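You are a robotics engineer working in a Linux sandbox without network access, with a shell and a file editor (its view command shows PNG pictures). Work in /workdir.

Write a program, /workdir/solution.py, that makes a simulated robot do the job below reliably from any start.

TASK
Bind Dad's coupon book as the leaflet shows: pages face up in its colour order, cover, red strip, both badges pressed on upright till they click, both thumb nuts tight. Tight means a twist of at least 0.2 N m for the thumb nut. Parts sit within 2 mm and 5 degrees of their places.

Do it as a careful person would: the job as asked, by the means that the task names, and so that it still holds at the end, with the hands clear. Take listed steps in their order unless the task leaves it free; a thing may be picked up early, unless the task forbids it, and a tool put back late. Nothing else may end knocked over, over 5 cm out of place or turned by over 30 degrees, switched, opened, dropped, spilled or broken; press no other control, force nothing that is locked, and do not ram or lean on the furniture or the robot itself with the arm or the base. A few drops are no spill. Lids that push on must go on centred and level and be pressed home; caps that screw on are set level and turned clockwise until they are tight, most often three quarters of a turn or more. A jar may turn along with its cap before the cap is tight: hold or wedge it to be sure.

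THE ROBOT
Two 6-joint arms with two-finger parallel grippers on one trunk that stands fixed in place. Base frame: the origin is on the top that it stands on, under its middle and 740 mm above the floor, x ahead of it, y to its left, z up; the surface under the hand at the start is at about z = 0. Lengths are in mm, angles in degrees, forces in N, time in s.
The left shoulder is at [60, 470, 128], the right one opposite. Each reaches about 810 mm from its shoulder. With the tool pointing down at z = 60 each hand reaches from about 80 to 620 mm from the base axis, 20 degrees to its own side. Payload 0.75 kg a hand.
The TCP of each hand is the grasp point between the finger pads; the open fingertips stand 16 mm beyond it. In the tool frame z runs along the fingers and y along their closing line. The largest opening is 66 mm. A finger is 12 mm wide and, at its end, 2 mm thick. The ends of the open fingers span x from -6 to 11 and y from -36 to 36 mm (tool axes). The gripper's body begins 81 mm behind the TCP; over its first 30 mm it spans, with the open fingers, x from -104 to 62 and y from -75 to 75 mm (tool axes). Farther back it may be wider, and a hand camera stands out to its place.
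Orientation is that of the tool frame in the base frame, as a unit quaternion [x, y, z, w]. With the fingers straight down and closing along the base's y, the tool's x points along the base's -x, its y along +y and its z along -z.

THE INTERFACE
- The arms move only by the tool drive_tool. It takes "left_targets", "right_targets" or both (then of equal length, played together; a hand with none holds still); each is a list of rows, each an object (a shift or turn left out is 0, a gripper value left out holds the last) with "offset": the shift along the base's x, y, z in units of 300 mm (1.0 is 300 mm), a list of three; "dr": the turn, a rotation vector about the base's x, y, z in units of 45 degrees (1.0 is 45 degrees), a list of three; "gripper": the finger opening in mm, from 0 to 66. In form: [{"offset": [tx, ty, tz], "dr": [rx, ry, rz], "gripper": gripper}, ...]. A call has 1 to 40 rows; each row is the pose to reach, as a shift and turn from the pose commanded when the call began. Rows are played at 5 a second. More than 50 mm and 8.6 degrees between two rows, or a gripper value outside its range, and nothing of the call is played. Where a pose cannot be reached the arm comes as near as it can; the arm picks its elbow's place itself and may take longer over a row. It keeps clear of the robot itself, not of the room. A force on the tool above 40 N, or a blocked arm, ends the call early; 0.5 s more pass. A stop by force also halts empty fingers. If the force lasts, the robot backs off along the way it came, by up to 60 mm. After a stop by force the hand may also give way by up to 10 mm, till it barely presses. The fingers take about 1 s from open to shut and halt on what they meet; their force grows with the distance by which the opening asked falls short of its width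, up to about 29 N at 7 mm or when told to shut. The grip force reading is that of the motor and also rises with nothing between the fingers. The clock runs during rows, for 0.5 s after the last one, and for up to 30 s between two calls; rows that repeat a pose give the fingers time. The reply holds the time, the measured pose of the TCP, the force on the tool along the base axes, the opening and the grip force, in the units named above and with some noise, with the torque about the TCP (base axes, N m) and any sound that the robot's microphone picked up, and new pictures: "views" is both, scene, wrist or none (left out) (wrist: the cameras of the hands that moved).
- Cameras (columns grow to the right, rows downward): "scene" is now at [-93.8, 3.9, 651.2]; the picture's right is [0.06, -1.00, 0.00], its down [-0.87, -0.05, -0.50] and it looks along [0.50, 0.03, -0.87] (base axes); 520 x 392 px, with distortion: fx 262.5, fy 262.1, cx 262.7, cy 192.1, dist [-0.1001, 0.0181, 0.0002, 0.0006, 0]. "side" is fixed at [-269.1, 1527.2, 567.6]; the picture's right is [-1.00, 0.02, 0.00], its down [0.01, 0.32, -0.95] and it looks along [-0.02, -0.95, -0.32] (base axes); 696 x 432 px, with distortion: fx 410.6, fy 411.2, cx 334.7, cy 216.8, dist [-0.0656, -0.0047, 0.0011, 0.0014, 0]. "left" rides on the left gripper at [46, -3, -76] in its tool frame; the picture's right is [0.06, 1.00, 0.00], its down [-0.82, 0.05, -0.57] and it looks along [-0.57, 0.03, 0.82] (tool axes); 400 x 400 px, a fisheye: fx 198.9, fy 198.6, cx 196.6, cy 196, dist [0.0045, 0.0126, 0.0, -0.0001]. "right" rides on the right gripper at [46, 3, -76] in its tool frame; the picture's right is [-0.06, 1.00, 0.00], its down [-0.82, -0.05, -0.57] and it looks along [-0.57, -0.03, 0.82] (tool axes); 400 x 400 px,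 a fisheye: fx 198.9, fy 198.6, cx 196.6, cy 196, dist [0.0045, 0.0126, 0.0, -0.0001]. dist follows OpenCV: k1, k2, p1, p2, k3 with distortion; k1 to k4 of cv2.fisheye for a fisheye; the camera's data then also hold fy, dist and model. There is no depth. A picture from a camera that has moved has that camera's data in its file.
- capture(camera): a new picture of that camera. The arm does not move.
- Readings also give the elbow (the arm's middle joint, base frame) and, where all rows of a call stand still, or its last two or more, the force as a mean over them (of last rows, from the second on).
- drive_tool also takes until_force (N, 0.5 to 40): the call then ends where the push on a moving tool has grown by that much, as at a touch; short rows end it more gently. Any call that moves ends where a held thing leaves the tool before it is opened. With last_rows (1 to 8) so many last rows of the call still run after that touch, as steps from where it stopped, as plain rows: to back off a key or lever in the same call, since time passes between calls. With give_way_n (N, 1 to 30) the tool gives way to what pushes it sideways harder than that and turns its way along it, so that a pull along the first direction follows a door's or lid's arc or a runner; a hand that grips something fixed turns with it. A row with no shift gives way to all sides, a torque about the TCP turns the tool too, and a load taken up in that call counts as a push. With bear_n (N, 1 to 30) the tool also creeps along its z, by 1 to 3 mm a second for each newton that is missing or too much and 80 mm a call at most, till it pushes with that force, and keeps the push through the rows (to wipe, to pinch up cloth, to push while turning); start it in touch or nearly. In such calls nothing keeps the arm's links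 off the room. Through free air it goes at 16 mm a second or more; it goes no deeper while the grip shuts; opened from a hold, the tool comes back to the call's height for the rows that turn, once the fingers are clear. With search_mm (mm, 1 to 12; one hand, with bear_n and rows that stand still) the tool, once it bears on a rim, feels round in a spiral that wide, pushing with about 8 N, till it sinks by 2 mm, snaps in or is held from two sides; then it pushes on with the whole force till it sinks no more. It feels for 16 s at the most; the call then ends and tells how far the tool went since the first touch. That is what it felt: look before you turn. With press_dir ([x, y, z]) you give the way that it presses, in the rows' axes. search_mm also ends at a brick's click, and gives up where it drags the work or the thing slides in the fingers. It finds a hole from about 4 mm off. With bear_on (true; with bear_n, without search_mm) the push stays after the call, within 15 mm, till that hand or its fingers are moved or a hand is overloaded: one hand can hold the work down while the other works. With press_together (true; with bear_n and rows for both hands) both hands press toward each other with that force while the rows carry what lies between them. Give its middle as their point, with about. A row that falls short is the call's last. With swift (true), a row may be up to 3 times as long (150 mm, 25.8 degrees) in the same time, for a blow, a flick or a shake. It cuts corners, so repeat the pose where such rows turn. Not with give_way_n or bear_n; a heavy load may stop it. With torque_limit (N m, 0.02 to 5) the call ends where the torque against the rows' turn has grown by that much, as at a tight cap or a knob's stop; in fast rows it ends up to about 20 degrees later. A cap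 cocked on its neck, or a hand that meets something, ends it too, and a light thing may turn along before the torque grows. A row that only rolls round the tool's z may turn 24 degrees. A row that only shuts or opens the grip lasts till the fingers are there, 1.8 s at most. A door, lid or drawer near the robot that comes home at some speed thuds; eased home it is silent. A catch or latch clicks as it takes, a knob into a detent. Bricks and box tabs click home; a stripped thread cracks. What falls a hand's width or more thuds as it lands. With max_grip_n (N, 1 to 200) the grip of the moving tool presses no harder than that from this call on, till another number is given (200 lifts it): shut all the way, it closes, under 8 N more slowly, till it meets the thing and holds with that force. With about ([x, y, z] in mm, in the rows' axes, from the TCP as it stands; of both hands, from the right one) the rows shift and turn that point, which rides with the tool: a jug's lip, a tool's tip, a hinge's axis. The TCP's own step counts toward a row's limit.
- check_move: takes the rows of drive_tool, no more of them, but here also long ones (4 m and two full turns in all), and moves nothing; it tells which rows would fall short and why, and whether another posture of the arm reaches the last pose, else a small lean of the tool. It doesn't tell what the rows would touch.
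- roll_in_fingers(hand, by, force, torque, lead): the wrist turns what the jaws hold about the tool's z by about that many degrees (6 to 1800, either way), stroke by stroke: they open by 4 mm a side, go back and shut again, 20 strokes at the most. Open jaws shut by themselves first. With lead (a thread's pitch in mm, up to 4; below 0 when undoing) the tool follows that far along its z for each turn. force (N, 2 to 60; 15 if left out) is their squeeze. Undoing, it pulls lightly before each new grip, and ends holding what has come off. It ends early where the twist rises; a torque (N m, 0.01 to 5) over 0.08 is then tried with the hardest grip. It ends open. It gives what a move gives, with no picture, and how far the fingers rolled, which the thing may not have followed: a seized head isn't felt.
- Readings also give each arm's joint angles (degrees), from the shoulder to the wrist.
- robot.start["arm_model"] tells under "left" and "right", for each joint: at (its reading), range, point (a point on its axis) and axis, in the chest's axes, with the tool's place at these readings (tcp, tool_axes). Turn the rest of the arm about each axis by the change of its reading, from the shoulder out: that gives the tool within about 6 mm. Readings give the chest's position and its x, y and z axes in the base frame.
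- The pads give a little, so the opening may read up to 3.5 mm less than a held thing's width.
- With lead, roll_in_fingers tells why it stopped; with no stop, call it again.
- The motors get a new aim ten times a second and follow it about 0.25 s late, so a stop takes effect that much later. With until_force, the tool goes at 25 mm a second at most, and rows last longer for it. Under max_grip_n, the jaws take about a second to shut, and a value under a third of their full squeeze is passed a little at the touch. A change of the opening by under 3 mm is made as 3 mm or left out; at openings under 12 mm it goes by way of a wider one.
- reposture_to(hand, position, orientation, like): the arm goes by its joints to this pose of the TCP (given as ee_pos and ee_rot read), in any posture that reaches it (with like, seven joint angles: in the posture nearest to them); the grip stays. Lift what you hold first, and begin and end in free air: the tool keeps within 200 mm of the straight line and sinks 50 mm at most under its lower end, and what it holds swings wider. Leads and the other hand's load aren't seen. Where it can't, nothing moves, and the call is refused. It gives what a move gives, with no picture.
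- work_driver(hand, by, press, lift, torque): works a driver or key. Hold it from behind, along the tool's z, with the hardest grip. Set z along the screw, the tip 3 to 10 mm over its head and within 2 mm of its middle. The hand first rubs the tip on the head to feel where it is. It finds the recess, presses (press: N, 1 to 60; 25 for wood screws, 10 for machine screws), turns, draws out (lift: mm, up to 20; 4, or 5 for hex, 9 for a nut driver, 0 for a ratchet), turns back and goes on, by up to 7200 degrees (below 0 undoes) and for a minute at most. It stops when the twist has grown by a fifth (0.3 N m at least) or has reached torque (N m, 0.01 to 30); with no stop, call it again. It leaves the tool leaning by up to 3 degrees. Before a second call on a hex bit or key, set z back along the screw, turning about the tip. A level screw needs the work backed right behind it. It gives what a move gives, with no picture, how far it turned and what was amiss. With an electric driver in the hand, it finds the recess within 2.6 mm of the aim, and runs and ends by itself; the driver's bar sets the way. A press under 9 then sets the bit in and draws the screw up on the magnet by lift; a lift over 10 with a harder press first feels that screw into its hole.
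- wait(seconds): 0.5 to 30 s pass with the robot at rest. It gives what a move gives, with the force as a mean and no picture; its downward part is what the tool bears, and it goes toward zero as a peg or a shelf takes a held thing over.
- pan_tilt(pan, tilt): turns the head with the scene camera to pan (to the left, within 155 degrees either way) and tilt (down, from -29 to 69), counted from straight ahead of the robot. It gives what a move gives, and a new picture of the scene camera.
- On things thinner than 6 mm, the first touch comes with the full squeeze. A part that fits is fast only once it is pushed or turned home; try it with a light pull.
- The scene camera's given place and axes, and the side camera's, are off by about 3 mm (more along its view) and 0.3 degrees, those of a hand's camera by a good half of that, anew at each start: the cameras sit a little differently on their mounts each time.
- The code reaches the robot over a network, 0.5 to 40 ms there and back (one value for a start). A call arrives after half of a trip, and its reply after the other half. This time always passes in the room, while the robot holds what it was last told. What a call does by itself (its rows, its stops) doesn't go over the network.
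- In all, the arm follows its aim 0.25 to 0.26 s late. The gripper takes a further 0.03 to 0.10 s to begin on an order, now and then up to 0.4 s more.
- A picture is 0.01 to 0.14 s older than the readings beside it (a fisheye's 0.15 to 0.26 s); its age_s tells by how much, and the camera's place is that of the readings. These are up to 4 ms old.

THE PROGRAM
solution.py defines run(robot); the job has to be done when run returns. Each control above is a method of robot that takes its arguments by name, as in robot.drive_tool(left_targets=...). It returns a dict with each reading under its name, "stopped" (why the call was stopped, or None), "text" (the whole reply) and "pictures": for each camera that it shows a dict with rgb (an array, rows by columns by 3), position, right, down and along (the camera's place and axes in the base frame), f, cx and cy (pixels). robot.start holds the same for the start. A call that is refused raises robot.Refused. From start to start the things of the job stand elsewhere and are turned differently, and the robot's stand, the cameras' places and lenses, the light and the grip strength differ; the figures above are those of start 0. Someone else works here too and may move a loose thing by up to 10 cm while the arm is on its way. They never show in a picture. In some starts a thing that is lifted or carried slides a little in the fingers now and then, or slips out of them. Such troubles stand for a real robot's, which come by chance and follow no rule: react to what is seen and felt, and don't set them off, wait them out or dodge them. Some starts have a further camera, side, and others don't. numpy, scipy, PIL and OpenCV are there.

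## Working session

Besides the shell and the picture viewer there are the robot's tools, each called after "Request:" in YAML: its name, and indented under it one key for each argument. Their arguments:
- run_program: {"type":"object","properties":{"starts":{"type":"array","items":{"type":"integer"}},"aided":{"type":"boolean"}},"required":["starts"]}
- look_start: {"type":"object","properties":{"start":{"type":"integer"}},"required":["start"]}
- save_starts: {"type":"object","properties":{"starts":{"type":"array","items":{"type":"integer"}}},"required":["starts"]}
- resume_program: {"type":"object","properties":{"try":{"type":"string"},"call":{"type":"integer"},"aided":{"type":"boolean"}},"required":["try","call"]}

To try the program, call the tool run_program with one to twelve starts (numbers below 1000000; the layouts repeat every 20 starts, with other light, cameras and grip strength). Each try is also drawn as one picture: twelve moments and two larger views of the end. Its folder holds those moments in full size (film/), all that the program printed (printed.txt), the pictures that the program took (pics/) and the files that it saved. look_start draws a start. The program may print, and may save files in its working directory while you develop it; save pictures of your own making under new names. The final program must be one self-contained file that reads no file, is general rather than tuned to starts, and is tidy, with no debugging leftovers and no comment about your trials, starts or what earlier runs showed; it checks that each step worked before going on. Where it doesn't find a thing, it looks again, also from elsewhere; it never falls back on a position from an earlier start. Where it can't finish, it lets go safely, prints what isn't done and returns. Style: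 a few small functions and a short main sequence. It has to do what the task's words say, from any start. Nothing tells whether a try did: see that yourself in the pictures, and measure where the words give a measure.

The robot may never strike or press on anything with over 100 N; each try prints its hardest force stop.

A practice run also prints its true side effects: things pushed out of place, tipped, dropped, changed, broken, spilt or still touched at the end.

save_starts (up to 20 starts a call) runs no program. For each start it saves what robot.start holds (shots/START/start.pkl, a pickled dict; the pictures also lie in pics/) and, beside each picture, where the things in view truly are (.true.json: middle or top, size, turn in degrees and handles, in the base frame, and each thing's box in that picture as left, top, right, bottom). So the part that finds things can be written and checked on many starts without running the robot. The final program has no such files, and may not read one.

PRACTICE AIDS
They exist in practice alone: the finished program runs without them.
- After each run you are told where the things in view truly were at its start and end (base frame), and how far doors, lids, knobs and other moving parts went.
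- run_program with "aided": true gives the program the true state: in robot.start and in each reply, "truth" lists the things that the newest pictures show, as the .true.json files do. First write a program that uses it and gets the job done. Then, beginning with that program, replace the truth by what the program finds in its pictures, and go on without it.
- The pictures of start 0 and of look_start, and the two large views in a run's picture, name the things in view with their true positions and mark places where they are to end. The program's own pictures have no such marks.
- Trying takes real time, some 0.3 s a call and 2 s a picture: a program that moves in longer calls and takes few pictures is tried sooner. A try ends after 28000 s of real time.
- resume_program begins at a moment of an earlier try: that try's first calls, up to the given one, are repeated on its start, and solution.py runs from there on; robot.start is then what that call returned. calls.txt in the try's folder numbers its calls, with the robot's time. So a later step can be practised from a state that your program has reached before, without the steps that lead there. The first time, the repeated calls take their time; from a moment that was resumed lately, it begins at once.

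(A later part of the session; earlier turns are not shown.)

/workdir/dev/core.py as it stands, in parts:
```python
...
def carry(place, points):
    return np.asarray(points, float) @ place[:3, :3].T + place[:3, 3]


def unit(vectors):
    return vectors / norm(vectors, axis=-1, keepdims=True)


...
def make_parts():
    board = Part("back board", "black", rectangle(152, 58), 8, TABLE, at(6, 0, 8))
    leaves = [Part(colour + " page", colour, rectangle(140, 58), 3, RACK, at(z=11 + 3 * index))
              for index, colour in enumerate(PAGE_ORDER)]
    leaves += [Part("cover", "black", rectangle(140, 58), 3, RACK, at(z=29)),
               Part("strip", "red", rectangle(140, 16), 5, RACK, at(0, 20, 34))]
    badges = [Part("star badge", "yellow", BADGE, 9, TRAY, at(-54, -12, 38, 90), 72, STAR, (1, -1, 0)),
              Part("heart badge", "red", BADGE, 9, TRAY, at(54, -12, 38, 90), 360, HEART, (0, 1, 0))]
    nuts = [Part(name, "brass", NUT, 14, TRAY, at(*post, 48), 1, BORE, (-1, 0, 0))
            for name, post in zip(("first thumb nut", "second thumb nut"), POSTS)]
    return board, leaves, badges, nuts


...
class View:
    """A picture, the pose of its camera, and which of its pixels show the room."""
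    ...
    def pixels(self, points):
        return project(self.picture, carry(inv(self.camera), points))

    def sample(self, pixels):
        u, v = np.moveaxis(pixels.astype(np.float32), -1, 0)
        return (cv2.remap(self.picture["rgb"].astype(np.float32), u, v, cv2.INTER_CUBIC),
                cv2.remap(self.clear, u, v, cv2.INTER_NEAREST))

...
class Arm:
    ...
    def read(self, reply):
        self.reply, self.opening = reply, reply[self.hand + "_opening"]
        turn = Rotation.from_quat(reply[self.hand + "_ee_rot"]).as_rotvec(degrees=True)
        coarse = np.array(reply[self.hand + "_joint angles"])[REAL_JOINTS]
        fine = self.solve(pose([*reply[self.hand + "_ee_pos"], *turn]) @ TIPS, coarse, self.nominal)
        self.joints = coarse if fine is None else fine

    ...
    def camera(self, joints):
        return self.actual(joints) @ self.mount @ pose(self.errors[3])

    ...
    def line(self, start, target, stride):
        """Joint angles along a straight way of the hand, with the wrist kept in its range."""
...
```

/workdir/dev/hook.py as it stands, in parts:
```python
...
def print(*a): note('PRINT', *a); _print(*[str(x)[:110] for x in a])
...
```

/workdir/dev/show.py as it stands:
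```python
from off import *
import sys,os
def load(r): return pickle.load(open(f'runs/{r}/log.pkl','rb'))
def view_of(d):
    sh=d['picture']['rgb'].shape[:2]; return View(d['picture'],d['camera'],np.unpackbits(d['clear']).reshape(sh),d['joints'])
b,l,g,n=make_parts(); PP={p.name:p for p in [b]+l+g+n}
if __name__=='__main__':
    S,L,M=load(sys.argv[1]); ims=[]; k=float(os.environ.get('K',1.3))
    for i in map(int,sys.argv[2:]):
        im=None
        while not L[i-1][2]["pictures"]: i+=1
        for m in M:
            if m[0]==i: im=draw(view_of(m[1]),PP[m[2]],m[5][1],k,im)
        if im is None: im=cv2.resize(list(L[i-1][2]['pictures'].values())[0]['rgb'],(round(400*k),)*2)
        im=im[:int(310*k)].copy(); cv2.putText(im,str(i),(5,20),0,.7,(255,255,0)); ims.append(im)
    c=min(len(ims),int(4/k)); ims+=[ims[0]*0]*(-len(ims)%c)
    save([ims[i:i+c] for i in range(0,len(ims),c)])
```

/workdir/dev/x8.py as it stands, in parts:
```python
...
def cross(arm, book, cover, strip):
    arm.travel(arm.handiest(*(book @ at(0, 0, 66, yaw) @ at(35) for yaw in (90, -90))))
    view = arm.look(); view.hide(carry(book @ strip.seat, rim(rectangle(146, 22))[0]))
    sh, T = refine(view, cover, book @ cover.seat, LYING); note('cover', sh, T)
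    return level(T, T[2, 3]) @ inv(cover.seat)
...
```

View /workdir/v/a.png

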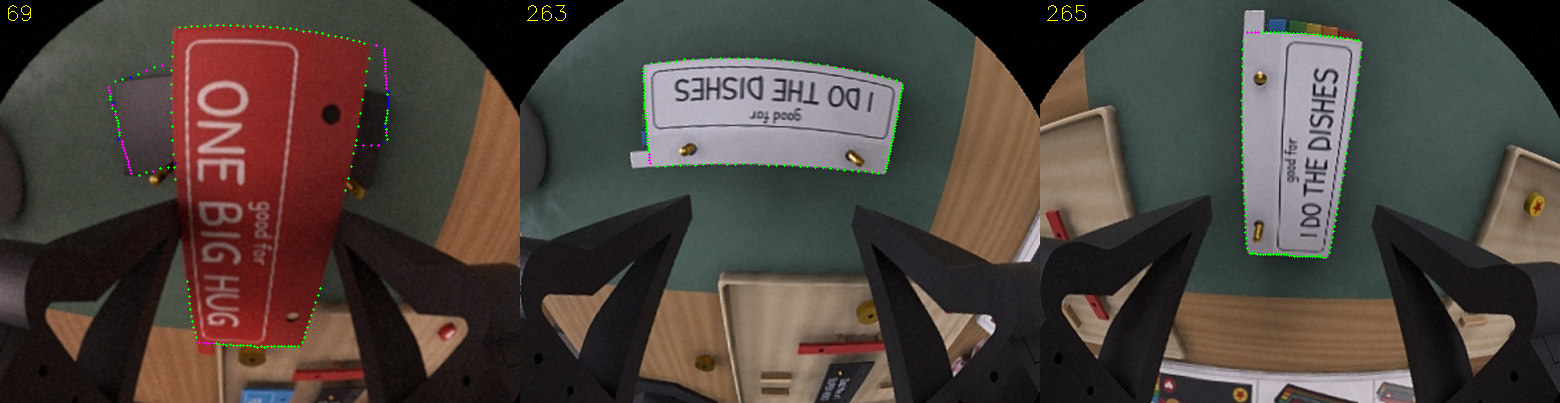

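```bash
cd /workdir; cat > dev/leafstat.py <<'EOF'
import re,sys,glob,numpy as np
np.set_printoptions(precision=1,suppress=True,linewidth=200)
vec=lambda l:np.array(l[l.index('[')+1:l.index(']')].split(),float)
n=0;tries=[];ok=[];bad=[]
for f in sorted(glob.glob(f'runs/{sys.argv[1]}_start*/notes.txt')):
    for seg in open(f).read().split('CHECKPOINT')[2:10]:
        L=seg.split('\n'); P=[i for i,l in enumerate(L) if 'PROBE' in l]
        if not P: continue
        n+=1; tries.append(len(P)); after=L[P[-1]:]; ok.append(vec(L[P[-1]])[[0,1,2,5]]); bad+=[vec(L[i])[[0,1,2,5]] for i in P[:-1]]
        S=[vec(l) for l in after if 'SEATED' in l]
        if len(S)!=2 or abs(S[0][2])>1.5:
            held=[vec(l) for l in L[:P[-1]] if ' held ' in l][-1]
            sinks=[]
            for l in after[1:]:
                if 'sink' not in l: break
                sinks.append(' '.join(l.split()[2:]))
            print(f[9:16],after[0].split('[')[0],len(P),'probe',vec(after[0])[:3],'held',held[2:5],sinks,[s[:5] for s in S[:3]])
print(n,np.bincount(tries)); print(np.mean(ok,0),np.std(ok,0)); print(np.array(bad).T)
EOF
python3 dev/leafstat.py 028 | sed 's/array//g'
```

```text
start22 257  PROBE white page  2 probe [-0.6  0.3 -7.5] held [4.  0.6 1.7] ['14.11 0.22 3.0', '4.31 4.42 7.5', '2.6 7.02 14.2'] [([ 0. , -0.5,  6.1, -0. ,  5.5]), ([ 0.5, -1.4,  6. ,  0.1,  5.5]), ([ 0.5, -1.7,  6.1,  0. ,  5.5])]
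start25 293  PROBE white page  1 probe [  1.   -0.6 -10. ] held [  5.1   2.1 -11.9] ['10.4 4.57 14.1', '10.02 14.6 24.4'] [([ 1.2, -1.6, 13.8, -2.4, 10.7]), ([ 0.9, -2.5, 13.4, -4.5,  9.2]), ([ 1.5, -3.9, 14.3, -0.3, 11.9])]
start26 319  PROBE strip  1 probe [ 1.1 -0.6 -8.5] held [ 9.1 -1.  -0.6] ['3.88 0.82 3.5'] [([ 1.2, -0.2,  4.5,  0. ,  0. ]), ([ 1. , -0.3,  4.3,  0. ,  0. ]), ([ 1.3, -0.2,  4.3,  0. ,  0. ])]
start27 270  PROBE white page  1 probe [-0.1  0.2 -7.3] held [ 9.2  0.1 -0.1] ['9.03 -0.05 3.6', '2.63 2.58 7.7', '2.42 5.0 12.3'] [([  0.8,  -0.3,   6.3, -12.7,  -0. ]), ([  0.5,  -0.5,   5.8, -12.6,   0. ]), ([ 0.4, -0.5, -0. ,  0. ,  0. ])]
start27 360  PROBE strip  1 probe [ 0.2 -0.1 -7.1] held [6.7 0.1 0.4] ['7.76 1.84 4.9'] [([ 0.9, -0. ,  4.8,  0. ,  0. ]), ([-1.1, -0.7,  0.4,  0. ,  0. ]), ([-1.1, -0.7,  0.4,  0. ,  0. ])]
start28 299  PROBE cover  1 probe [ 1.  -0.1 -6.5] held [9.3 0.  0.6] ['6.66 0.56 4.2'] [([ 1.8, -0.5,  4. , -0.1,  4.3]), ([ 1.2, -0.3, -1.1,  0. ,  0. ]), ([ 1.2, -0.3, -1.1,  0. ,  0. ])]
start30 77  PROBE red page  1 probe [ 0.1 -0.1 -6.8] held [9.5 1.1 0.4] ['24.14 0.86 4.1', '16.96 7.68 14.3'] [([  0.8,  -1.9,  12.7, -21.7,   0.1]), ([ 0.8, -1.4,  0.5,  0. ,  0. ]), ([ 0.8, -1.4,  0.5,  0. ,  0. ])]
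start30 333  PROBE strip  1 probe [ 0.2 -0.1 -8.1] held [10.6  0.7 -0.1] ['2.8 1.59 3.5'] [([ 0.5, -0.2,  5.1,  0. ,  0. ]), ([-1.2,  0. ,  0.7,  0. ,  0. ]), ([-1.2,  0. ,  0.7,  0. ,  0. ])]
start31 329  PROBE strip  1 probe [-0.1  0.4 -7.3] held [ 9.3 -0.5 -0.2] ['4.97 0.17 3.8'] [([-0.3, -0.1,  3.8, -1.1, -1.6]), ([ 0.1, -0.1,  3.8, -4.2, -1.3]), ([ 0.1, -0.2,  4. ,  0. ,  0. ])]
76 [ 0 65  9  1  1]
[ 0.2  0.1 -7.5 -0. ] [0.5 0.6 1.4 0.2]
[[-0.   0.3  0.6  0.2  0.   1.1  0.5  0.3  0.3  0.6 -0.2  1.1  0.2  0.1]
 [-1.2 -1.8 -2.3 -1.6 -1.6 -2.5 -1.4 -2.   0.8  1.4  0.9  1.7  0.9  0.7]
 [-0.7 -0.7 -0.7 -1.2 -1.2 -1.1 -0.6 -1.5 -0.2 -0.7 -0.9 -0.3 -0.8 -0.6]
 [-0.4 -0.2  0.2 -0.  -0.1 -0.1 -0.2 -0.2  0.1 -0.4 -0.3 -0.3  0.  -0.1]]
```

```bash
cd /workdir; cat > dev/t25.py <<'EOF'
import pickle,sys; sys.path.insert(0,'dev')
from core import *
out=[]
for s in 20,21,22,23,26,30:
    S,L,F=pickle.load(open(f'runs/028_start{s}/log.pkl','rb'))
    c,v,name,guess,spread,o=[f for f in F if f[2]=='back board' and f[4][0]==5][0]
    view=View(v['picture'],v['camera'],np.ones((400,400),np.uint8))
    for px in -45,45:
        base=carry(o[1],[(px-6,20,-8)])[0]; d=base-view.camera[:3,3]
        if norm(d[:2])<50: continue
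        side=unit(np.cross(d,(0,0,1))); u,z=np.meshgrid(np.arange(-8,8,1/14),np.arange(54,4,-1/14))
        im=view.sample(view.pixels(base+u[...,None]*side+z[...,None]*(0,0,1)))[0].clip(0,255); im=(255*(im/255)**.7).astype(np.uint8)[...,::-1].copy()
        for k in 8,29,33,38,47: cv2.putText(im,f'-{k}',(0,int((54-k)*14)+4),0,.4,(0,255,255))
        for k in -3,-2,0,2,3: cv2.line(im,((8+k)*14,0),((8+k)*14,20),(0,255,255))
        out.append(im)
cv2.imwrite('v/a.png',np.hstack(out))
EOF
python3 dev/t25.py
```

```text
(no output)
```

View /workdir/v/a.png

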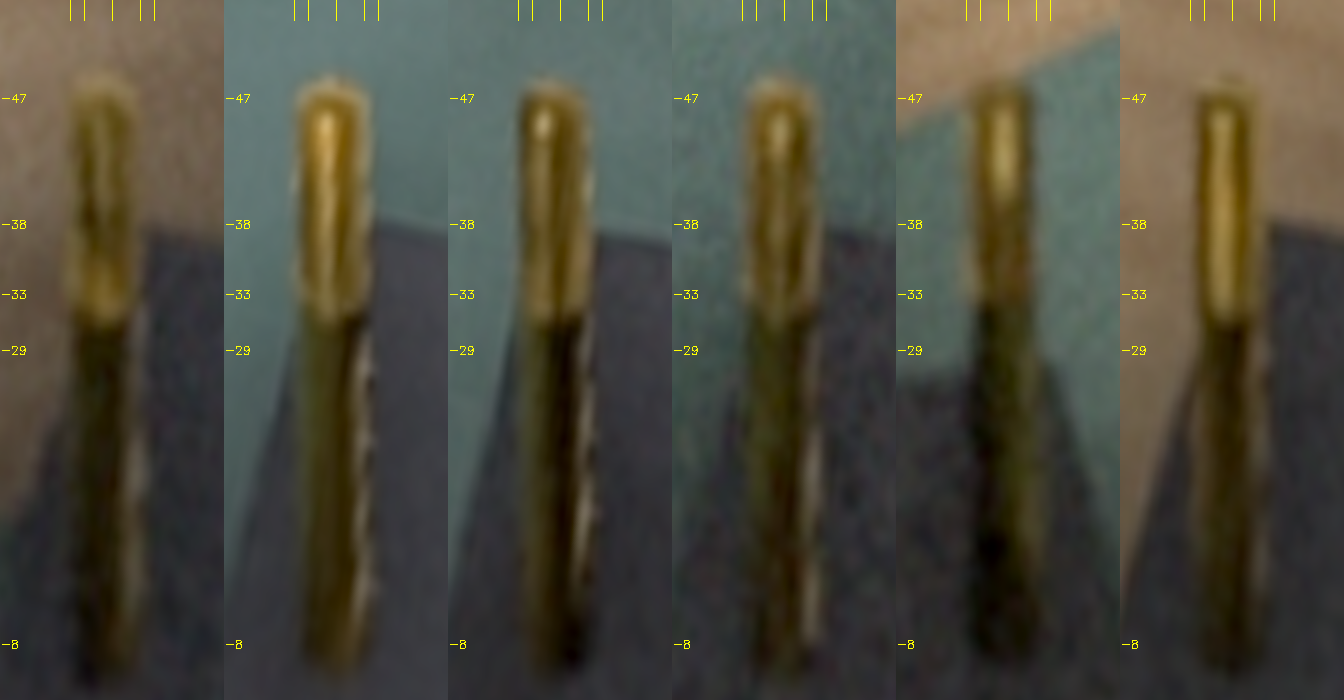

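```bash
cd /workdir; n() { grep -v -E "settle|facing|  see" runs/028_start$1/notes.txt | cut -c1-140; }; for s in 23 32; do echo == $s; n $s | sed -n '/CHECKPOINT 10/,$p' | grep -E "PROBE|TEXT|PRINT|gripped|held|STOP|base" | head -14; done; echo == 31; n 31 | sed -n '/CHECKPOINT 10/,/CHECKPOINT 11/p' | grep -E "PROBE|TEXT|PRINT|gripped|STOP|bear|PRESS|SEAT" | head -24; grep -h -E "PROBE (star|heart)" runs/028_start*/notes.txt | cut -c1-80
```

```text
== 23
386  gripped heart badge 21.1 [-0.13 -0.06  6.22  0.14  0.09 -1.04]
387   held heart badge 0.93 [ 0.09  0.09  6.07  0.14  0.1  -0.11]
390   held heart badge 0.77 [ 0.09 -0.07  5.68  0.15  0.1  -2.03]
390   base 0.93 [ 0.17  0.08 -0.07 -0.    0.06  0.34]
397   held heart badge 0.87 [ 0.09 -0.03  6.24  0.16  0.1  -4.13]
397  PROBE heart badge [ 0.38  2.49 -4.41  0.58 -0.11 -2.16]
399 TEXT heard: snap
422  gripped heart badge 20.4 [-0.5   0.34  5.29  0.09  0.01 -0.42]
423   held heart badge 0.9 [-0.35 -0.01  5.51  0.08 -0.   -0.21]
426   held heart badge 0.9 [-0.35 -0.    5.51  0.09 -0.01  0.  ]
426 PRINT heart badge: the book has moved
428   held heart badge 0.7 [-0.35 -0.13  5.47  0.09 -0.03 -0.02]
446  gripped heart badge 20.4 [-0.53 -0.82  4.91 -0.    0.24 -0.23]
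447   held heart badge 0.37 [-0.74 -0.06  5.07 -0.    0.23  0.05]
== 32
442  gripped heart badge 20.9 [-0.4   0.95  6.15 -0.25  0.23  0.41]
443   held heart badge 0.93 [ 0.36  0.23  5.95 -0.25  0.24  0.34]
446   held heart badge 0.53 [ 0.36 -0.03  5.04 -0.25  0.24 -1.12]
446   base 0.68 [ 0.17 -0.05  0.   -0.01 -0.03 -0.08]
459   held heart badge 0.6 [ 0.36 -0.23  6.23 -0.24  0.24 -2.38]
459  PROBE heart badge [ 0.15  1.58 -3.83  0.4  -0.26 -0.86]
461 TEXT heard: snap
484  gripped heart badge 20.9 [ 0.38 -0.62  6.51 -0.06  0.04 -0.71]
485   held heart badge 0.97 [ 0.31  0.37  6.73 -0.06  0.03 -0.74]
488   held heart badge 0.97 [ 0.31  0.38  6.77 -0.06  0.02 -0.78]
488 PRINT heart badge: the book has moved
490   held heart badge 0.97 [ 0.31  0.39  6.77 -0.07  0.01 -0.91]
508  gripped heart badge 20.8 [ 1.27  0.37  5.46 -0.03 -0.27 -0.46]
509   held heart badge 0.93 [ 2.13  0.37  5.75 -0.04 -0.28 -0.63]
== 31
452  SEATED? heart badge [ 268.62 -177.41  -26.87    0.      0.     92.13]
459  gripped heart badge 20.8 [-0.19  0.04  5.2  -0.13  0.02 -1.13]
472  PROBE heart badge [ 1.02  2.7  -5.38  0.84 -0.07  0.06]
473    bear 17 [1.9, 4.8, 17.2] [186.9   17.85  33.8 ]
474    bear 23 [0.8, 4.4, 20.8] [187.22  17.78  33.4 ]
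475    bear 28 [-0.3, -4.4, 20.3] [187.13  16.7   28.93]
475  PRESSED False [187.48  16.51  34.35   0.46   0.22 -90.33]
476    bear 3 [-1.2, -3.0, 6.5] [186.95  15.86  29.06]
482  SEATED? heart badge [ 5.55  3.29 -3.38  0.    0.    0.9 ]
489    bear 28 [3.3, 9.9, 27.8] [193.16  19.    38.29]
490    bear 3 [1.3, 2.0, 4.0] [194.36  18.32  38.81]
498    bear 32 [1.2, 3.0, 28.6] [192.17  19.01  38.49]
499 STOPPED stopped in row 4 (right hand): the force on the tool passed its limit at 40 N (the readings are from after the stop); the comman
499 PRINT heart badge: stopped in row 4 (right hand): the force on the tool passed its limit at 40 N (the readings are from after the stop);
508  SEATED? heart badge [13.99  2.96 -2.26  0.    0.   -4.61]
515  gripped heart badge 20.8 [-0.56  0.31  4.62 -0.04 -0.09 -0.59]
530  PROBE heart badge [ 0.35 -1.07 -2.17 -0.58 -0.19  0.36]
531    bear 17 [1.0, -2.9, 16.8] [191.19  12.24  35.57]
532    bear 23 [0.1, -1.6, 19.9] [191.21  12.18  35.45]
533    bear 28 [0.3, -1.6, 23.7] [191.27  12.92  31.79]
533  PRESSED False [191.04  11.76  36.73  -0.18  -0.74 -89.13]
534    bear 3 [0.0, 0.9, 1.1] [191.75  14.92  28.45]
540  SEATED? heart badge [-0.34  2.96 -0.03  0.    0.   16.07]
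548  SEATED? heart badge [ 1.84  1.96  1.08  0.    0.   25.83]
373  PROBE star badge [ 0.34 -1.88 -4.02 -0.73 -0.38  0.32]
414  PROBE heart badge [ 0.89  2.04 -5.39  0.75 -0.19 -0.14]
352  PROBE star badge [ 0.59 -2.   -5.45 -0.44 -0.38 -2.99]
397  PROBE heart badge [ 0.38  2.49 -4.41  0.58 -0.11 -2.16]
397  PROBE star badge [ 1.5  -0.96 -3.88 -0.65 -0.37 -0.36]
466  PROBE heart badge [ 0.67  0.48 -5.61  0.06 -0.25  0.05]
415  PROBE star badge [ 0.56 -0.71 -3.03 -0.28 -0.13 -0.05]
448  PROBE heart badge [ 0.67  2.   -4.55  0.24  0.   -0.13]
374  PROBE star badge [ 1.76 -1.2  -1.93 -0.65 -0.32 -0.55]
388  PROBE star badge [ 0.68 -1.3  -5.09 -0.33 -0.31 -0.32]
424  PROBE heart badge [ 0.88  1.   -4.49  0.4  -0.57 -0.21]
383  PROBE star badge [ 1.6  -0.76 -4.79 -0.5  -0.11  0.11]
418  PROBE heart badge [-0.1   1.06 -5.27  0.48 -0.   -0.36]
435  PROBE star badge [-0.86 -0.31 -7.07 -0.2  -0.26 -0.1 ]
472  PROBE heart badge [ 1.02  2.7  -5.38  0.84 -0.07  0.06]
530  PROBE heart badge [ 0.35 -1.07 -2.17 -0.58 -0.19  0.36]
568  PROBE heart badge [ 2.64 -3.01 -0.84 -0.67 -0.12 -0.46]
581  PROBE heart badge [ 0.13 -1.49 -4.5  -0.31 -0.26 -1.44]
618  PROBE heart badge [ 0.64 -2.76 -3.12 -1.03 -0.15 -0.27]
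417  PROBE star badge [ 1.27 -1.87 -5.21 -0.47 -0.08 -0.3 ]
459  PROBE heart badge [ 0.15  1.58 -3.83  0.4  -0.26 -0.86]
```

```bash
cd /workdir; cat > dev/tt.py <<'EOF'
# tt.py RUN first last names...: readings and truth (names: regex)
import pickle,sys,re
S,L,M=pickle.load(open(f'runs/{sys.argv[1]}/log.pkl','rb'))
f=lambda v:' '.join(f'{x:g}' for x in v)
for i in range(int(sys.argv[2]),int(sys.argv[3])+1):
    n,kw,r=L[i-1]; h='left' if 'left_targets' in kw else 'right'
    print(i,h[0],'R'*('torque_limit' in kw),f(r[h+'_ee_pos']),'F',f(r[h+'_ft_force']),'T',r[h+'_torque'][2],'o',r[h+'_opening'],'w',r[h+'_joint angles'][6],*['| '+t['name'][:6]+' '+f([*t['centre'],t['yaw'],t['tilt']]) for t in r.get('truth',[]) if any(re.search(x,t['name']) for x in sys.argv[4:]) and abs(t['centre'][1])<140])
EOF
python3 dev/tt.py 028_start23 394 402 heart front; grep -E "heart" runs/028_start23/notes.txt | awk '$1>400 && $1<416' | cut -c1-130;  python3 dev/tt.py 028_start32 456 465 heart front;  python3 dev/tt.py 028_start31 469 478 heart front; python3 dev/show.py 028_start32 443 446 459 467 469
```

```text
394 r  180.6 29 52.4 F 1.6 4.8 3.4 T -0.08 o 20.7 w 164.3 | book f 239 8 29 179 0 | heart  185 21 40 171 0
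395 r  181.2 30.3 46.6 F 0.3 3.7 6.9 T -0.05 o 20.7 w 164.3 | book f 239 9 29 179 0 | heart  186 22 34 171 0
396 r  181.3 30.8 46.3 F 0.9 5.8 12.2 T 0.0 o 20.7 w 164.3 | book f 240 9 29 179 1 | heart  186 23 34 171 0
397 r  181.2 31.1 46.2 F 1.2 6.1 11 T -0.04 o 20.7 w 164.3 | book f 240 9 29 178 1 | heart  186 23 34 171 0
398 r  181.1 31.2 45.8 F 2.1 10.5 17.3 T -0.02 o 20.7 w 164.3 | book f 240 9 29 178 1 | heart  186 23 34 171 1
399 r  180.9 30.8 45.1 F 0 1.8 18.2 T 0.02 o 20.7 w 164.2 | book f 240 9 29 178 1 | heart  186 23 33 171 0
400 r  181 30.7 45.3 F -0.2 -1.1 6.2 T 0.01 o 20.7 w 164.1 | book f 240 9 29 178 0 | heart  186 23 33 171 1
401 r  184 30 45.2 F 0 -1.8 2.4 T 0.02 o 31.6 w 164.1 | book f 237 9 29 179 0 | heart  184 22 33 171 0
402 r  183.4 30.6 73.1 F 0.5 0.7 -7.4 T -0.02 o 32.0 w 164.1 | book f 237 8 29 179 0 | heart  183 21 33 171 0
404   see heart badge 0.75 1.0 [ 183.5    23.7    34.65   -0.     -0.   -100.25] [-2.17 -0.61 -2.63 -0.    0.   -7.46]
406   see heart badge 0.69 1.0 [183.28  25.32  35.33  -0.01  -0.   -99.24] [-0.22  1.61  0.68 -0.01  0.    1.01]
406  measured heart badge 0.94 [183.1   24.17  38.84] -97.56 [ 0.02 -0.01]
406  SEATED? heart badge [-2.24  1.65  0.14  0.    0.   -6.27]
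406 ===== heart badge left 806.7
413   see heart badge 0.77 1.0 [183.89  24.16  34.77  -0.    -0.   -98.15] [ 0.79 -0.01 -4.06 -0.    0.   -0.59]
415   see heart badge 0.69 1.0 [183.6   24.88  39.57  -0.     0.   -97.88] [-0.29  0.71  4.8  -0.    0.    0.27]
415  measured heart badge 1.0 [183.55  24.15  37.29] -97.87 [ 0.02 -0.01]
415  SEATED? heart badge [ 0.44  0.9  -0.86  0.    0.   -6.93]
456 r  183.2 19.1 55.6 F -0.6 0.6 2.9 T -0.03 o 20.5 w 162.1 | book f 237 9 29 -179 0 | heart  184 20 40 166 2
457 r  183 20.5 50.2 F 1.1 3.3 6.5 T -0.02 o 20.5 w 162.1 | book f 238 9 29 -180 0 | heart  184 22 35 166 2
458 r  183 20.8 49.7 F 2.8 10 10.8 T 0.03 o 20.5 w 162.1 | book f 238 9 29 180 1 | heart  184 22 34 166 2
459 r  183 20.9 49.7 F 2.9 10.4 11.8 T -0.04 o 20.5 w 162.1 | book f 238 9 29 180 1 | heart  184 22 34 166 2
460 r  183 20.8 49.5 F 1.3 5.1 15.1 T 0.0 o 20.5 w 162.4 | book f 238 9 29 180 1 | heart  184 22 34 166 2
461 r  183 20.2 48.4 F -1.4 -6.1 18.6 T 0.01 o 20.5 w 162.4 | book f 238 9 29 180 1 | heart  184 22 33 166 1
462 r  182.9 20 48.7 F -0.3 0.7 8.5 T 0.04 o 20.5 w 162.4 | book f 238 9 30 180 1 | heart  184 21 33 166 1
463 r  183.3 19.9 48.8 F -1 -3.5 -1.1 T -0.05 o 31.5 w 162.4 | book f 238 9 29 180 0 | heart  184 21 33 166 0
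464 r  183.6 21.7 75.1 F 0.7 1.9 -5.7 T 0.05 o 31.5 w 162.4 | book f 238 9 29 180 0 | heart  184 21 33 166 0
465 r  217.2 20.3 110.7 F -3.7 -12.3 -2.1 T -0.02 o 65.5 w 70.9 | book f 238 9 29 180 0 | heart  184 21 33 166 0
469 r  185.6 14.6 52.4 F -0.3 0.1 5.9 T -0.02 o 20.8 w 165.7 | book f 241 0 29 179 0 | heart  190 13 38 179 0
470 r  185.7 15.1 52.1 F 1.6 4.2 10.6 T 0.02 o 20.8 w 165.7 | book f 241 0 29 179 0 | heart  190 14 37 179 1
471 r  186.1 15.7 52.3 F 1.1 4.8 12.4 T 0.0 o 20.8 w 165.6 | book f 241 0 29 179 1 | heart  190 14 37 179 1
472 r  186.2 15.9 52.3 F 0.9 4.5 10.5 T -0.04 o 20.8 w 165.6 | book f 241 0 29 179 1 | heart  190 14 37 179 1
473 r  186.5 16.2 52 F 1.9 4.8 17.2 T 0.02 o 20.8 w 165.6 | book f 241 0 29 179 1 | heart  190 15 37 179 1
474 r  186.8 16.1 51.6 F 0.8 4.4 20.8 T 0.0 o 20.8 w 165.6 | book f 241 0 29 179 1 | heart  191 15 37 179 1
475 r  186.7 15.2 47.1 F -0.3 -4.4 20.3 T 0.07 o 21.4 w 165.6 | book f 241 0 29 179 1 | heart  191 14 37 175 4
476 r  186.5 14.4 47.2 F -1.2 -3 6.5 T -0.01 o 21.0 w 165.7 | book f 241 -1 29 179 0 | heart  191 14 37 174 4
477 r  186.1 14.1 45.6 F -0.5 -3.2 2.2 T -0.06 o 31.9 w 165.7 | book f 242 -1 29 179 0 | heart  192 14 36 175 20
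478 r  186.3 15.4 74.1 F 0 2.3 -5.9 T 0.01 o 31.9 w 165.7 | book f 242 -1 29 179 0 | heart  192 14 36 175 20
```

View /workdir/v/a.png

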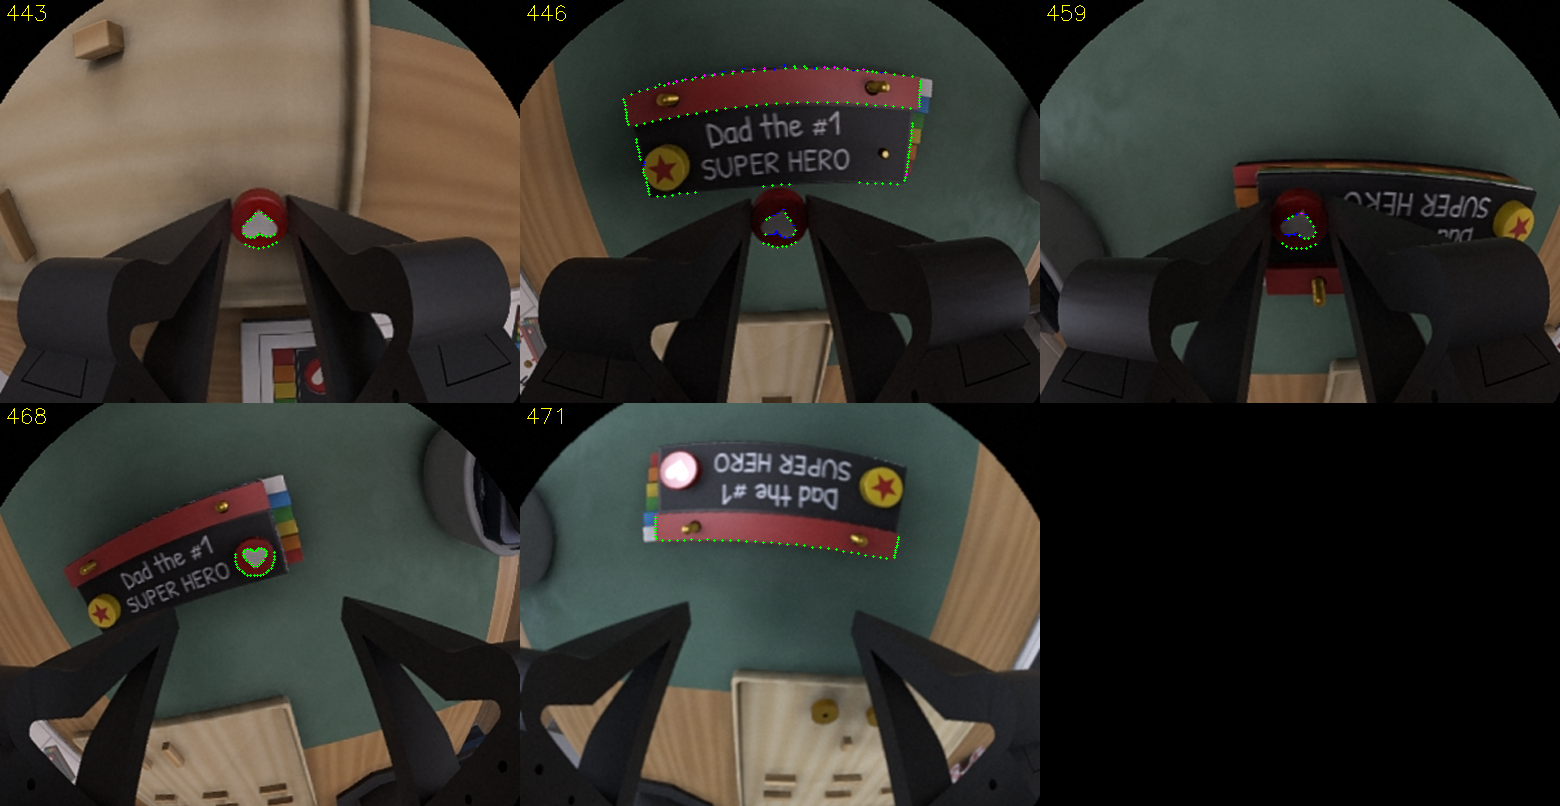

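```bash
cd /workdir; cat > dev/slips.py <<'EOF'
import re,sys,glob,pickle,numpy as np
np.set_printoptions(precision=1,suppress=True,linewidth=200)
vec=lambda l:np.array(l[l.index('[')+1:l.index(']')].split(),float)
for f in sorted(glob.glob(f'runs/{sys.argv[1]}_start*/notes.txt')):
    L=pickle.load(open(f.replace('notes.txt','log.pkl'),'rb'))[1]
    for l in open(f):
        c=int(l.split()[0]) if l[0].isdigit() else 0
        if ' gripped ' in l or ('  held ' in l):
            n,kw,r=L[c-1]; o=r['left_opening' if 'left_targets' in kw else 'right_opening']; v=vec(l)
            if 'held' in l:
                d=v-last
                if abs(d[2])>1.5 or abs(d[0])>2.5 or abs(d[3:]).max()>3 or abs(o-lo)>0.25: print(f[9:16],l[:l.index('[')],d,lo,o)
            last,lo=v,o
EOF
python3 dev/slips.py 028; n() { grep -v -E "settle|facing|  see|sink|bear" runs/028_start$1/notes.txt | cut -c1-130; }; echo; n 26 | sed -n '/CHECKPOINT 12/,$p' | grep -B7 -m1 PRINT; echo; n 28 | sed -n '/CHECKPOINT 11/,$p' | grep -B7 -m1 PRINT; echo;  n 27 | sed -n '/CHECKPOINT 11/,$p' | grep -B16 -m1 PRINT
```

```text
start20 92   held back board 0.91  [ -0.4   0.3   0.2  -2.1  -0.7 359.3] 57.1 57.1
start21 235   held blue page 0.96  [-0.2 -0.1 -0.2  4.6  0.5 -0.1] 56.9 56.9
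start21 262   held white page 0.95  [ 0.2  0.3  1.7  0.6 -0.3 -0.2] 56.2 56.2
start21 328   held strip 0.98  [ 0.7  0.9  2.9 -0.4 -0.2 -0.4] 14.8 14.8
start22 205   held blue page 0.96  [  -0.2    0.3   -3.8   -2.2   -0.7 -359.7] 56.8 56.8
start22 212   held blue page 0.95  [ -0.2  -0.1  -0.    3.5   0.6 360. ] 56.8 56.8
start22 249   held white page 0.96  [ 0.1 -0.2 -5.1 -0.1  1.7 -0.1] 56.8 56.8
start23 252   held white page 0.99  [ 0.  -0.  -3.8  0.3 -0.3 -0.3] 56.8 56.8
start23 279   held cover 0.96  [  0.4   0.2   0.9  -0.5  -0.6 359.8] 56.8 56.8
start23 306   held strip 1.0  [   0.3   -0.6   -0.5    0.1   -0.  -359.9] 15.0 15.0
start23 343   held star badge 0.75  [ 0.   0.1 -0.2  0.   0.  -5.8] 20.7 20.7
start23 390   held heart badge 0.77  [ 0.  -0.2 -0.4  0.   0.  -1.9] 21.1 20.7
start23 428   held heart badge 0.7  [ 0.  -0.1 -0.   0.  -0.  -0. ] 20.4 20.1
start23 497   held heart badge 0.53  [-1.9 -0.2  3.3  0.   0.   1.3] 20.7 20.7
start25 114   held orange page 0.96  [ 0.1  0.1 -6.5  0.7 -0.  -0.1] 56.8 56.8
start25 141   held yellow page 0.94  [-0.   0.4  1.6 -0.1  0.6 -0. ] 55.8 55.8
start25 178   held green page 0.94  [ 0.1 -1.1 -5.8  0.   3.3 -0.5] 56.8 56.8
start25 239   held blue page 0.96  [  -0.2    2.     0.9   -0.5    0.9 -359.9] 56.1 56.1
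start25 249   held blue page 0.95  [ -0.2  -0.1   0.    0.3  -1.8 359.9] 56.1 56.1
start25 293   held white page 0.98  [ -0.2   0.   -4.    2.  -11.7  -0.2] 56.8 56.8
start26 100   held orange page 0.95  [ 1.1  1.7  2.7 -0.   0.1 -0.4] 56.0 56.0
start26 311   held strip 0.97  [  0.2  -1.2   0.3   0.4  -0.5 359.8] 14.8 14.8
start26 485   held first thumb nut 0.97  [ 2.6 -0.8 -0.3  0.   0.   1.4] 23.2 23.2
start26 495   held first thumb nut 0.67  [ 0.  -0.3  2.  -0.2 -0.1  3.4] 23.2 23.2
start26 714   held second thumb nut 0.7  [ 0.  -0.   1.   0.  -0.3  3.4] 24.4 23.2
start27 159   held yellow page 0.95  [ -0.1  -0.1   0.1  -0.2   0.3 359.9] 56.8 56.8
start27 198   held green page 0.95  [ 0.1  0.  -2.4 -0.2 -0.1 -0.1] 56.8 56.8
start27 224   held blue page 0.94  [  0.    2.2   0.3   0.5   0.3 359.9] 56.8 56.8
start27 234   held blue page 0.95  [  -0.2   -0.1    0.1   -0.7    0.3 -360. ] 56.8 56.8
start27 321   held cover 0.93  [  0.3   0.6  -0.2   0.5  -0.3 359.6] 56.8 56.8
start27 350   held strip 0.95  [  -0.1   -0.7   -2.    -0.3    0.3 -359.9] 15.0 15.0
start27 712   held second thumb nut 0.67  [ 0.   0.2  2.9  0.   0.  -0. ] 24.6 23.2
start27 723   held second thumb nut 0.93  [ 0.  -0.1  1.2  0.1 -0.2  4.8] 23.2 23.2
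start27 726   held second thumb nut 0.67  [ 0.  -0.  -2.3  0.   0.   0. ] 23.2 23.2
start27 851   held second thumb nut 0.9  [-0.  -0.5 -2.  -0.   0.   0. ] 24.6 23.5
start27 875   held second thumb nut 0.6  [-0.1 -0.7 -2.8 -0.   0.   0. ] 23.5 23.2
start28 137   held yellow page 0.94  [ -0.    1.5   0.4   1.1   0.9 359.7] 57.0 57.0
start28 334   held strip 0.98  [ -0.4  -0.7   1.    1.7   1.2 359.4] 14.8 14.8
start30 178   held green page 0.96  [ 0.  -0.9  1.1  0.4  0.2 -0.2] 56.4 56.1
start30 219   held blue page 0.95  [  0.6   1.1   0.2   0.2   0.1 359.6] 56.7 56.7
start30 271   held white page 0.97  [-0.  -0.1  0.2 -0.1  1.5 -0.2] 56.4 56.1
start30 327   held strip 0.98  [  1.1  -0.3   2.6   1.    0.2 359.5] 14.7 14.7
start30 441   held first thumb nut 0.97  [ 0.   0.  -0.5  0.   0.  -0. ] 24.9 24.6
start30 450   held first thumb nut 0.97  [ 0.   0.2  0.3 -0.1 -0.2 -0. ] 24.6 24.3
start30 602   held second thumb nut 0.73  [ 0.  -0.2  1.5 -0.1 -0.2  0.8] 24.6 23.1
start30 650   held second thumb nut 0.77  [-0.   0.3 -2.4  0.  -0.  -0. ] 23.1 23.1
start31 323   held strip 1.0  [ -0.8   0.2   0.6   0.6   0.5 359.8] 14.8 14.8
start31 516   held heart badge 0.93  [ 1.8 -0.4  0.3  0.  -0.   3.9] 20.8 20.8
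start31 556   held heart badge 0.6  [ 0.2  1.7 -0.  -0.   0.  -5.9] 21.4 21.4
start31 581   held heart badge 0.83  [-0.2 -1.7  2.7 -0.   0.  -1.5] 21.4 20.7
start31 809   held second thumb nut 0.93  [ 0.  -0.2  0.6 -0.1 -0.2  0.3] 24.0 23.1
start32 284   held white page 0.98  [-0.2  0.  -6.5  0.1  0.7  0.2] 56.8 56.8
start32 446   held heart badge 0.53  [ 0.  -0.3 -0.9  0.   0.  -1.5] 20.9 20.6

652   held second thumb nut 1.0 [0.8  0.11 4.87 0.   0.   0.01]
652  PROBE second thumb nut [-0.25 -0.54 -8.57 -0.19 -0.07 -0.12]
661  measured second thumb nut 1.0 [174.98 -22.19  47.77] -89.09 [ 0.01 -0.  ]
661  SEATED? second thumb nut [ 1.18 -2.4   0.23  0.    0.   96.53]
669  gripped second thumb nut 23.2 [-0.13 -0.81  7.49 -0.11  0.33 26.66]
671   rolled [176.27 -24.09  36.95] [-1.1, -5.2, 9.6] 0.17 161.17
683  gripped second thumb nut 27.8 [ -0.49  -0.39   8.05   0.45   0.51 118.88]
683 PRINT second thumb nut: the fingers missed the second thumb nut

566   rolled [280.49 -41.97  37.26] [-3.6, -4.9, -0.9] -0.12 -121.37
579 SEARCH heart badge 0.42 [ 196.8  -122.52   38.      0.      0.    -36.  ]
589 SEARCH heart badge 0.59 [541.  33.  38.   0.   0. -12.]
599 SEARCH heart badge 0.46 [309.8  -42.52  38.     0.     0.    48.  ]
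609 SEARCH heart badge 0.54 [385. -70.  38.   0.   0.  96.]
613  measured heart badge 0.99 [381.23 -67.69  37.41] 92.39 [0.01 0.  ]
621  gripped first thumb nut 24.8 [  0.41  -1.55   7.65  -0.33  -0.9  160.25]
623 PRINT first thumb nut: [450. -27. 127.] is out of the left arm's reach

661 STOPPED stopped in row 16 (right hand): the torque grew by the amount asked; the commanded pose is now the measured one
661   rolled [287.35 -52.43  36.12] [-0.7, -2.1, 0.9] -0.13 35.79
668  measured heart badge 0.96 [193.95  -8.05  40.51] -92.99 [0.02 0.  ]
675  gripped first thumb nut 24.8 [ -0.6    0.21   7.31   0.12   0.84 -11.19]
681   steadied [   2.07   -1.43    3.12   15.67  -53.48 -133.9 ] [ 82.26  17.46 113.96 -64.19  18.99 -98.66]
691   twisted [0.12, 0.03, 0.02, -0.04, 0.22, 0.3, 0.41, 0.35, 0.35, 0.4]
696 CHECKPOINT 12
696 ===== second thumb nut right 1527.3
700  measured second thumb nut 0.96 [ 294.45 -275.31   21.24] -0.45 [-0.01  0.01]
700  SEATED? second thumb nut [ 101.18 -237.85  -27.96    0.      0.    179.86]
708  gripped second thumb nut 24.6 [ 0.41  0.83  5.65 -0.06  0.25 -4.45]
709   held second thumb nut 1.0 [ 0.61  0.48  5.61 -0.05  0.25 -4.76]
712   held second thumb nut 0.67 [ 0.64  0.66  8.47 -0.05  0.27 -4.77]
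723   held second thumb nut 0.93 [ 0.65  0.53  9.69  0.01  0.02 -0.01]
723  PROBE second thumb nut [ 0.9  -1.26 -4.62  0.05 -0.06 -0.03]
726   held second thumb nut 0.67 [0.65 0.49 7.39 0.01 0.02 0.01]
726 PRINT second thumb nut: the book has moved
```

```bash
cd /workdir; python3 dev/tt.py 028_start26 650 672 nut strip | sed -n '1,8p;20,23p'; echo; python3 dev/tt.py 028_start28 470 566 nut strip | grep -B1 " R "; echo; python3 dev/tt.py 028_start27 719 732 nut strip; python3 dev/tt.py 028_start27 682 691 nut strip; python3 dev/show.py 028_start27 712 723 726
```

```text
650 r  169 -14.9 71.6 F 0.1 1.9 3.2 T -0.06 o 24.6 w 78.3 | spine  233 -28 31 -5 0 | thumb  278 -32 41 -41 0 | thumb  173 -21 57 -88 0
651 r  168.6 -16 60.6 F 0.3 2.3 3.5 T -0.04 o 24.6 w 78.4 | spine  233 -28 31 -5 0 | thumb  278 -32 41 -41 0 | thumb  172 -22 46 -88 0
652 r  168.6 -16 60.5 F 0.4 2.2 3 T -0.06 o 24.6 w 78.4 | spine  233 -28 31 -5 0 | thumb  278 -32 41 -41 0 | thumb  172 -22 46 -88 0
653 r  169 -15.4 55.3 F 0.4 1.7 10.5 T -0.06 o 24.6 w 78.5 | spine  233 -27 31 -5 0 | thumb  278 -32 41 -41 0 | thumb  173 -21 41 -88 0
654 r  166.7 -16.1 54.2 F -2.3 -5.7 7.2 T 0.03 o 23.2 w 161.1 | spine  234 -27 31 -5 0 | thumb  279 -32 41 -41 0 | thumb  170 -24 41 -151 1
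655 r  166.8 -16 54.2 F -1.7 -4.5 4.7 T -0.06 o 23.2 w 161.7 | spine  234 -27 31 -5 0 | thumb  280 -32 41 -41 0 | thumb  170 -24 41 -152 1
656 r  167.1 -15.7 54.2 F -1.7 -4.3 2.9 T -0.04 o 35.0 w 161.8 | spine  238 -27 31 -5 0 | thumb  284 -31 41 -41 0 | thumb  174 -24 41 -152 0
657 r  170.8 -12.6 85.9 F 0.4 2.2 -5.7 T 0.03 o 35.2 w 161.4 | spine  239 -27 31 -5 0 | thumb  284 -31 41 -41 0 | thumb  174 -24 41 -152 0
669 r  173.1 -19 53.3 F -0.2 0.5 3.2 T -0.01 o 23.2 w -168.4 | spine  236 -25 31 -7 0 | thumb  281 -30 41 -43 0 | thumb  177 -23 41 -141 0
670 r  173 -19 53.1 F -0.4 -1.7 12.1 T -0.01 o 23.2 w -168.3 | spine  236 -25 31 -7 0 | thumb  281 -30 41 -43 0 | thumb  177 -23 41 -141 0
671 r R 171.9 -19.7 50.5 F -1.1 -5.2 9.6 T 0.17 o 23.0 w 161.3 | spine  235 -38 31 -8 0 | thumb  280 -45 41 -45 0 | thumb  175 -24 41 -110 0
672 r  171.9 -19.8 50.5 F 0.2 0.6 5.5 T 0.14 o 23.0 w 161.5 | spine  235 -38 31 -9 0 | thumb  280 -45 41 -45 0 | thumb  175 -24 41 -110 0

474 r  282.9 -17.7 59.4 F -4.2 -7.6 8.5 T -0.05 o 24.8 w -167.0 | spine  241 -22 31 4 0 | thumb  287 -19 45 -79 0
475 r R 284 -20.4 56.8 F 1.5 2.7 8.9 T 0.06 o 22.9 w 163.0 | spine  241 -24 31 3 0 | thumb  286 -22 45 -33 0
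--
488 r  284.4 -20.6 59.1 F 3.7 9.4 13 T 0.02 o 24.8 w -167.1 | spine  241 -25 31 2 0 | thumb  287 -23 44 -34 0
489 r R 284.2 -21.3 56.7 F 3 4.9 10.4 T 0.05 o 23.3 w 162.9 | spine  241 -26 31 2 0 | thumb  286 -25 44 10 0
--
500 r  283.8 -23.2 58.9 F -2.6 -4 7.6 T 0.01 o 24.8 w -167.3 | spine  241 -26 31 1 0 | thumb  286 -25 44 10 0
501 r R 283.9 -24.7 56 F 2.9 4.5 7.4 T 0.01 o 23.3 w 162.9 | spine  240 -28 31 1 0 | thumb  285 -28 43 55 0
--
512 r  282.9 -25.6 58.7 F 1.8 5.6 11.9 T 0.0 o 24.8 w -167.2 | spine  240 -28 31 1 0 | thumb  286 -28 43 55 0
513 r R 283.3 -26.6 55.7 F 1.1 1.3 8.2 T 0.01 o 23.3 w 162.7 | spine  240 -30 31 0 0 | thumb  285 -30 42 100 0
--
524 r  282.8 -28.2 58 F 0.9 1.8 13.6 T 0.03 o 24.8 w -167.0 | spine  240 -30 31 0 0 | thumb  285 -31 42 100 0
525 r R 282.8 -29 54.6 F -2.3 -4.9 7.4 T 0.05 o 22.9 w 162.6 | spine  239 -32 31 -1 0 | thumb  285 -33 42 146 0
--
536 r  283.2 -30.8 57.5 F -1.4 -1.1 7.7 T 0.0 o 24.8 w -167.4 | spine  240 -32 31 -1 0 | thumb  285 -34 42 146 0
537 r R 283.1 -31.4 55.7 F 0.3 1 7.5 T -0.01 o 24.4 w 163.1 | spine  240 -33 31 -2 0 | thumb  285 -34 41 179 0
--
548 r  282.9 -32.6 57 F 1 4.4 13 T 0.06 o 24.8 w -167.5 | spine  240 -33 31 -2 0 | thumb  286 -35 41 178 0
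549 r R 285.8 -37.3 51.9 F -4.8 -11.3 7.1 T 0.21 o 23.3 w 161.8 | spine  324 -15 31 -143 0 | thumb  288 -42 41 -119 0
--
565 r  285.2 -37.8 53.3 F -3.2 -5.2 9 T -0.07 o 24.1 w -166.9 | spine  323 -14 31 -144 0 | thumb  287 -41 41 -120 0
566 r R 285.3 -39.5 52.1 F -3.6 -4.9 -0.9 T -0.12 o 23.3 w -121.3 | spine  332 -41 31 -178 0 | thumb  287 -42 41 -154 0

719 r  199.2 -45.6 65.6 F -0.7 2.7 4.2 T -0.05 o 23.2 w 80.9 | spine  246 -52 31 -4 0 | thumb  202 -48 50 -161 3 | thumb  291 -56 41 -101 0
720 r  199.9 -46.8 60.9 F -0.9 3.3 10.4 T -0.07 o 23.2 w 80.9 | spine  247 -52 31 -4 0 | thumb  202 -49 45 -161 0 | thumb  292 -55 41 -101 0
721 r  199.9 -46.7 60.8 F 0.5 3.8 13.6 T -0.08 o 23.2 w 80.9 | spine  247 -52 31 -4 0 | thumb  202 -49 45 -161 0 | thumb  292 -55 41 -101 0
722 r  200 -46.4 60.8 F -0.1 3 15.9 T -0.04 o 23.2 w 80.9 | spine  247 -52 31 -4 0 | thumb  202 -49 45 -161 0 | thumb  292 -55 41 -101 0
723 r  200.1 -46.3 60.8 F 0.1 2.5 14 T -0.04 o 23.2 w 80.9 | spine  247 -51 31 -4 0 | thumb  203 -49 45 -161 0 | thumb  292 -55 41 -101 0
724 r  201.9 -46.9 71.9 F 0.2 0.6 -10 T -0.04 o 23.0 w 80.8 | spine  247 -53 38 -4 5 | thumb  204 -50 56 -161 5 | thumb  293 -56 43 -101 5
725 r  254.6 -3.9 72.8 F -4.1 -8.8 1.4 T -0.03 o 23.2 w -13.6 | spine  263 39 38 78 6 | thumb  255 -4 57 -76 6 | thumb  273 83 43 -18 6
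726 r  254.6 -3.8 72.7 F -3.2 -9.3 2.3 T 0.02 o 23.2 w -13.6 | spine  263 39 38 78 6 | thumb  255 -4 57 -76 6 | thumb  273 83 43 -18 6
727 r  297.1 -279.5 60.3 F 3 -1.8 20.8 T -0.14 o 23.2 w 45.4
728 r  297.9 -280.5 61.1 F -1.7 -0.6 -0.9 T 0.05 o 22.5 w 45.4
729 r  300.7 -277.9 60.7 F -4.3 -5.4 26.9 T 0.0 o 34.7 w 45.7
730 r  295.3 -280.6 80.6 F 1.4 0.5 -10.7 T -0.06 o 35.6 w 46.3
731 r  244 -11.2 85.4 F -5.1 -13.7 -2 T -0.04 o 65.5 w -13.3
732 r  244 -11.2 85.5 F -5.8 -13.5 -1.5 T -0.03 o 65.5 w -13.3
682 r  291.6 -52.3 54.1 F 2.1 3.6 5.4 T 0.12 o 24.8 w 59.7 | spine  245 -51 31 -4 0 | thumb  290 -54 41 -81 0
683 r  291.6 -52.6 53.7 F 2.3 4.7 5.9 T 0.03 o 24.6 w 65.3 | spine  245 -51 31 -4 0 | thumb  290 -54 41 -81 0
684 r  291.3 -52.7 53.6 F 3.3 4.6 6 T 0.02 o 24.2 w 70.6 | spine  245 -51 31 -4 0 | thumb  290 -54 41 -81 0
685 r  290.9 -52.5 53.4 F 2.9 5.2 6.4 T -0.04 o 23.5 w 76.0 | spine  245 -51 31 -4 0 | thumb  290 -54 41 -81 0
686 r  290.9 -53 53.6 F -3.7 -5.8 1.2 T 0.22 o 23.2 w 79.7 | spine  245 -51 31 -4 0 | thumb  290 -55 41 -81 0
687 r  291 -53.2 53.7 F 0.7 -1.4 2.4 T 0.3 o 23.2 w 84.2 | spine  245 -51 31 -4 0 | thumb  290 -55 41 -85 0
688 r  290.9 -53.4 53.7 F -3.2 -5.6 2.6 T 0.41 o 23.2 w 89.0 | spine  245 -52 31 -4 0 | thumb  290 -55 41 -89 0
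689 r  290.5 -53.6 53.8 F -1.6 -5.3 2.4 T 0.35 o 23.2 w 94.3 | spine  245 -52 31 -4 0 | thumb  290 -55 41 -93 0
690 r  290.2 -53.8 53.8 F -4.8 -10.5 2.2 T 0.35 o 23.2 w 99.0 | spine  245 -52 31 -4 0 | thumb  290 -56 41 -97 0
691 r  290.2 -53.9 53.8 F -0.4 -3.6 3.5 T 0.4 o 23.2 w 103.6 | spine  245 -52 31 -4 0 | thumb  290 -56 41 -101 0
```

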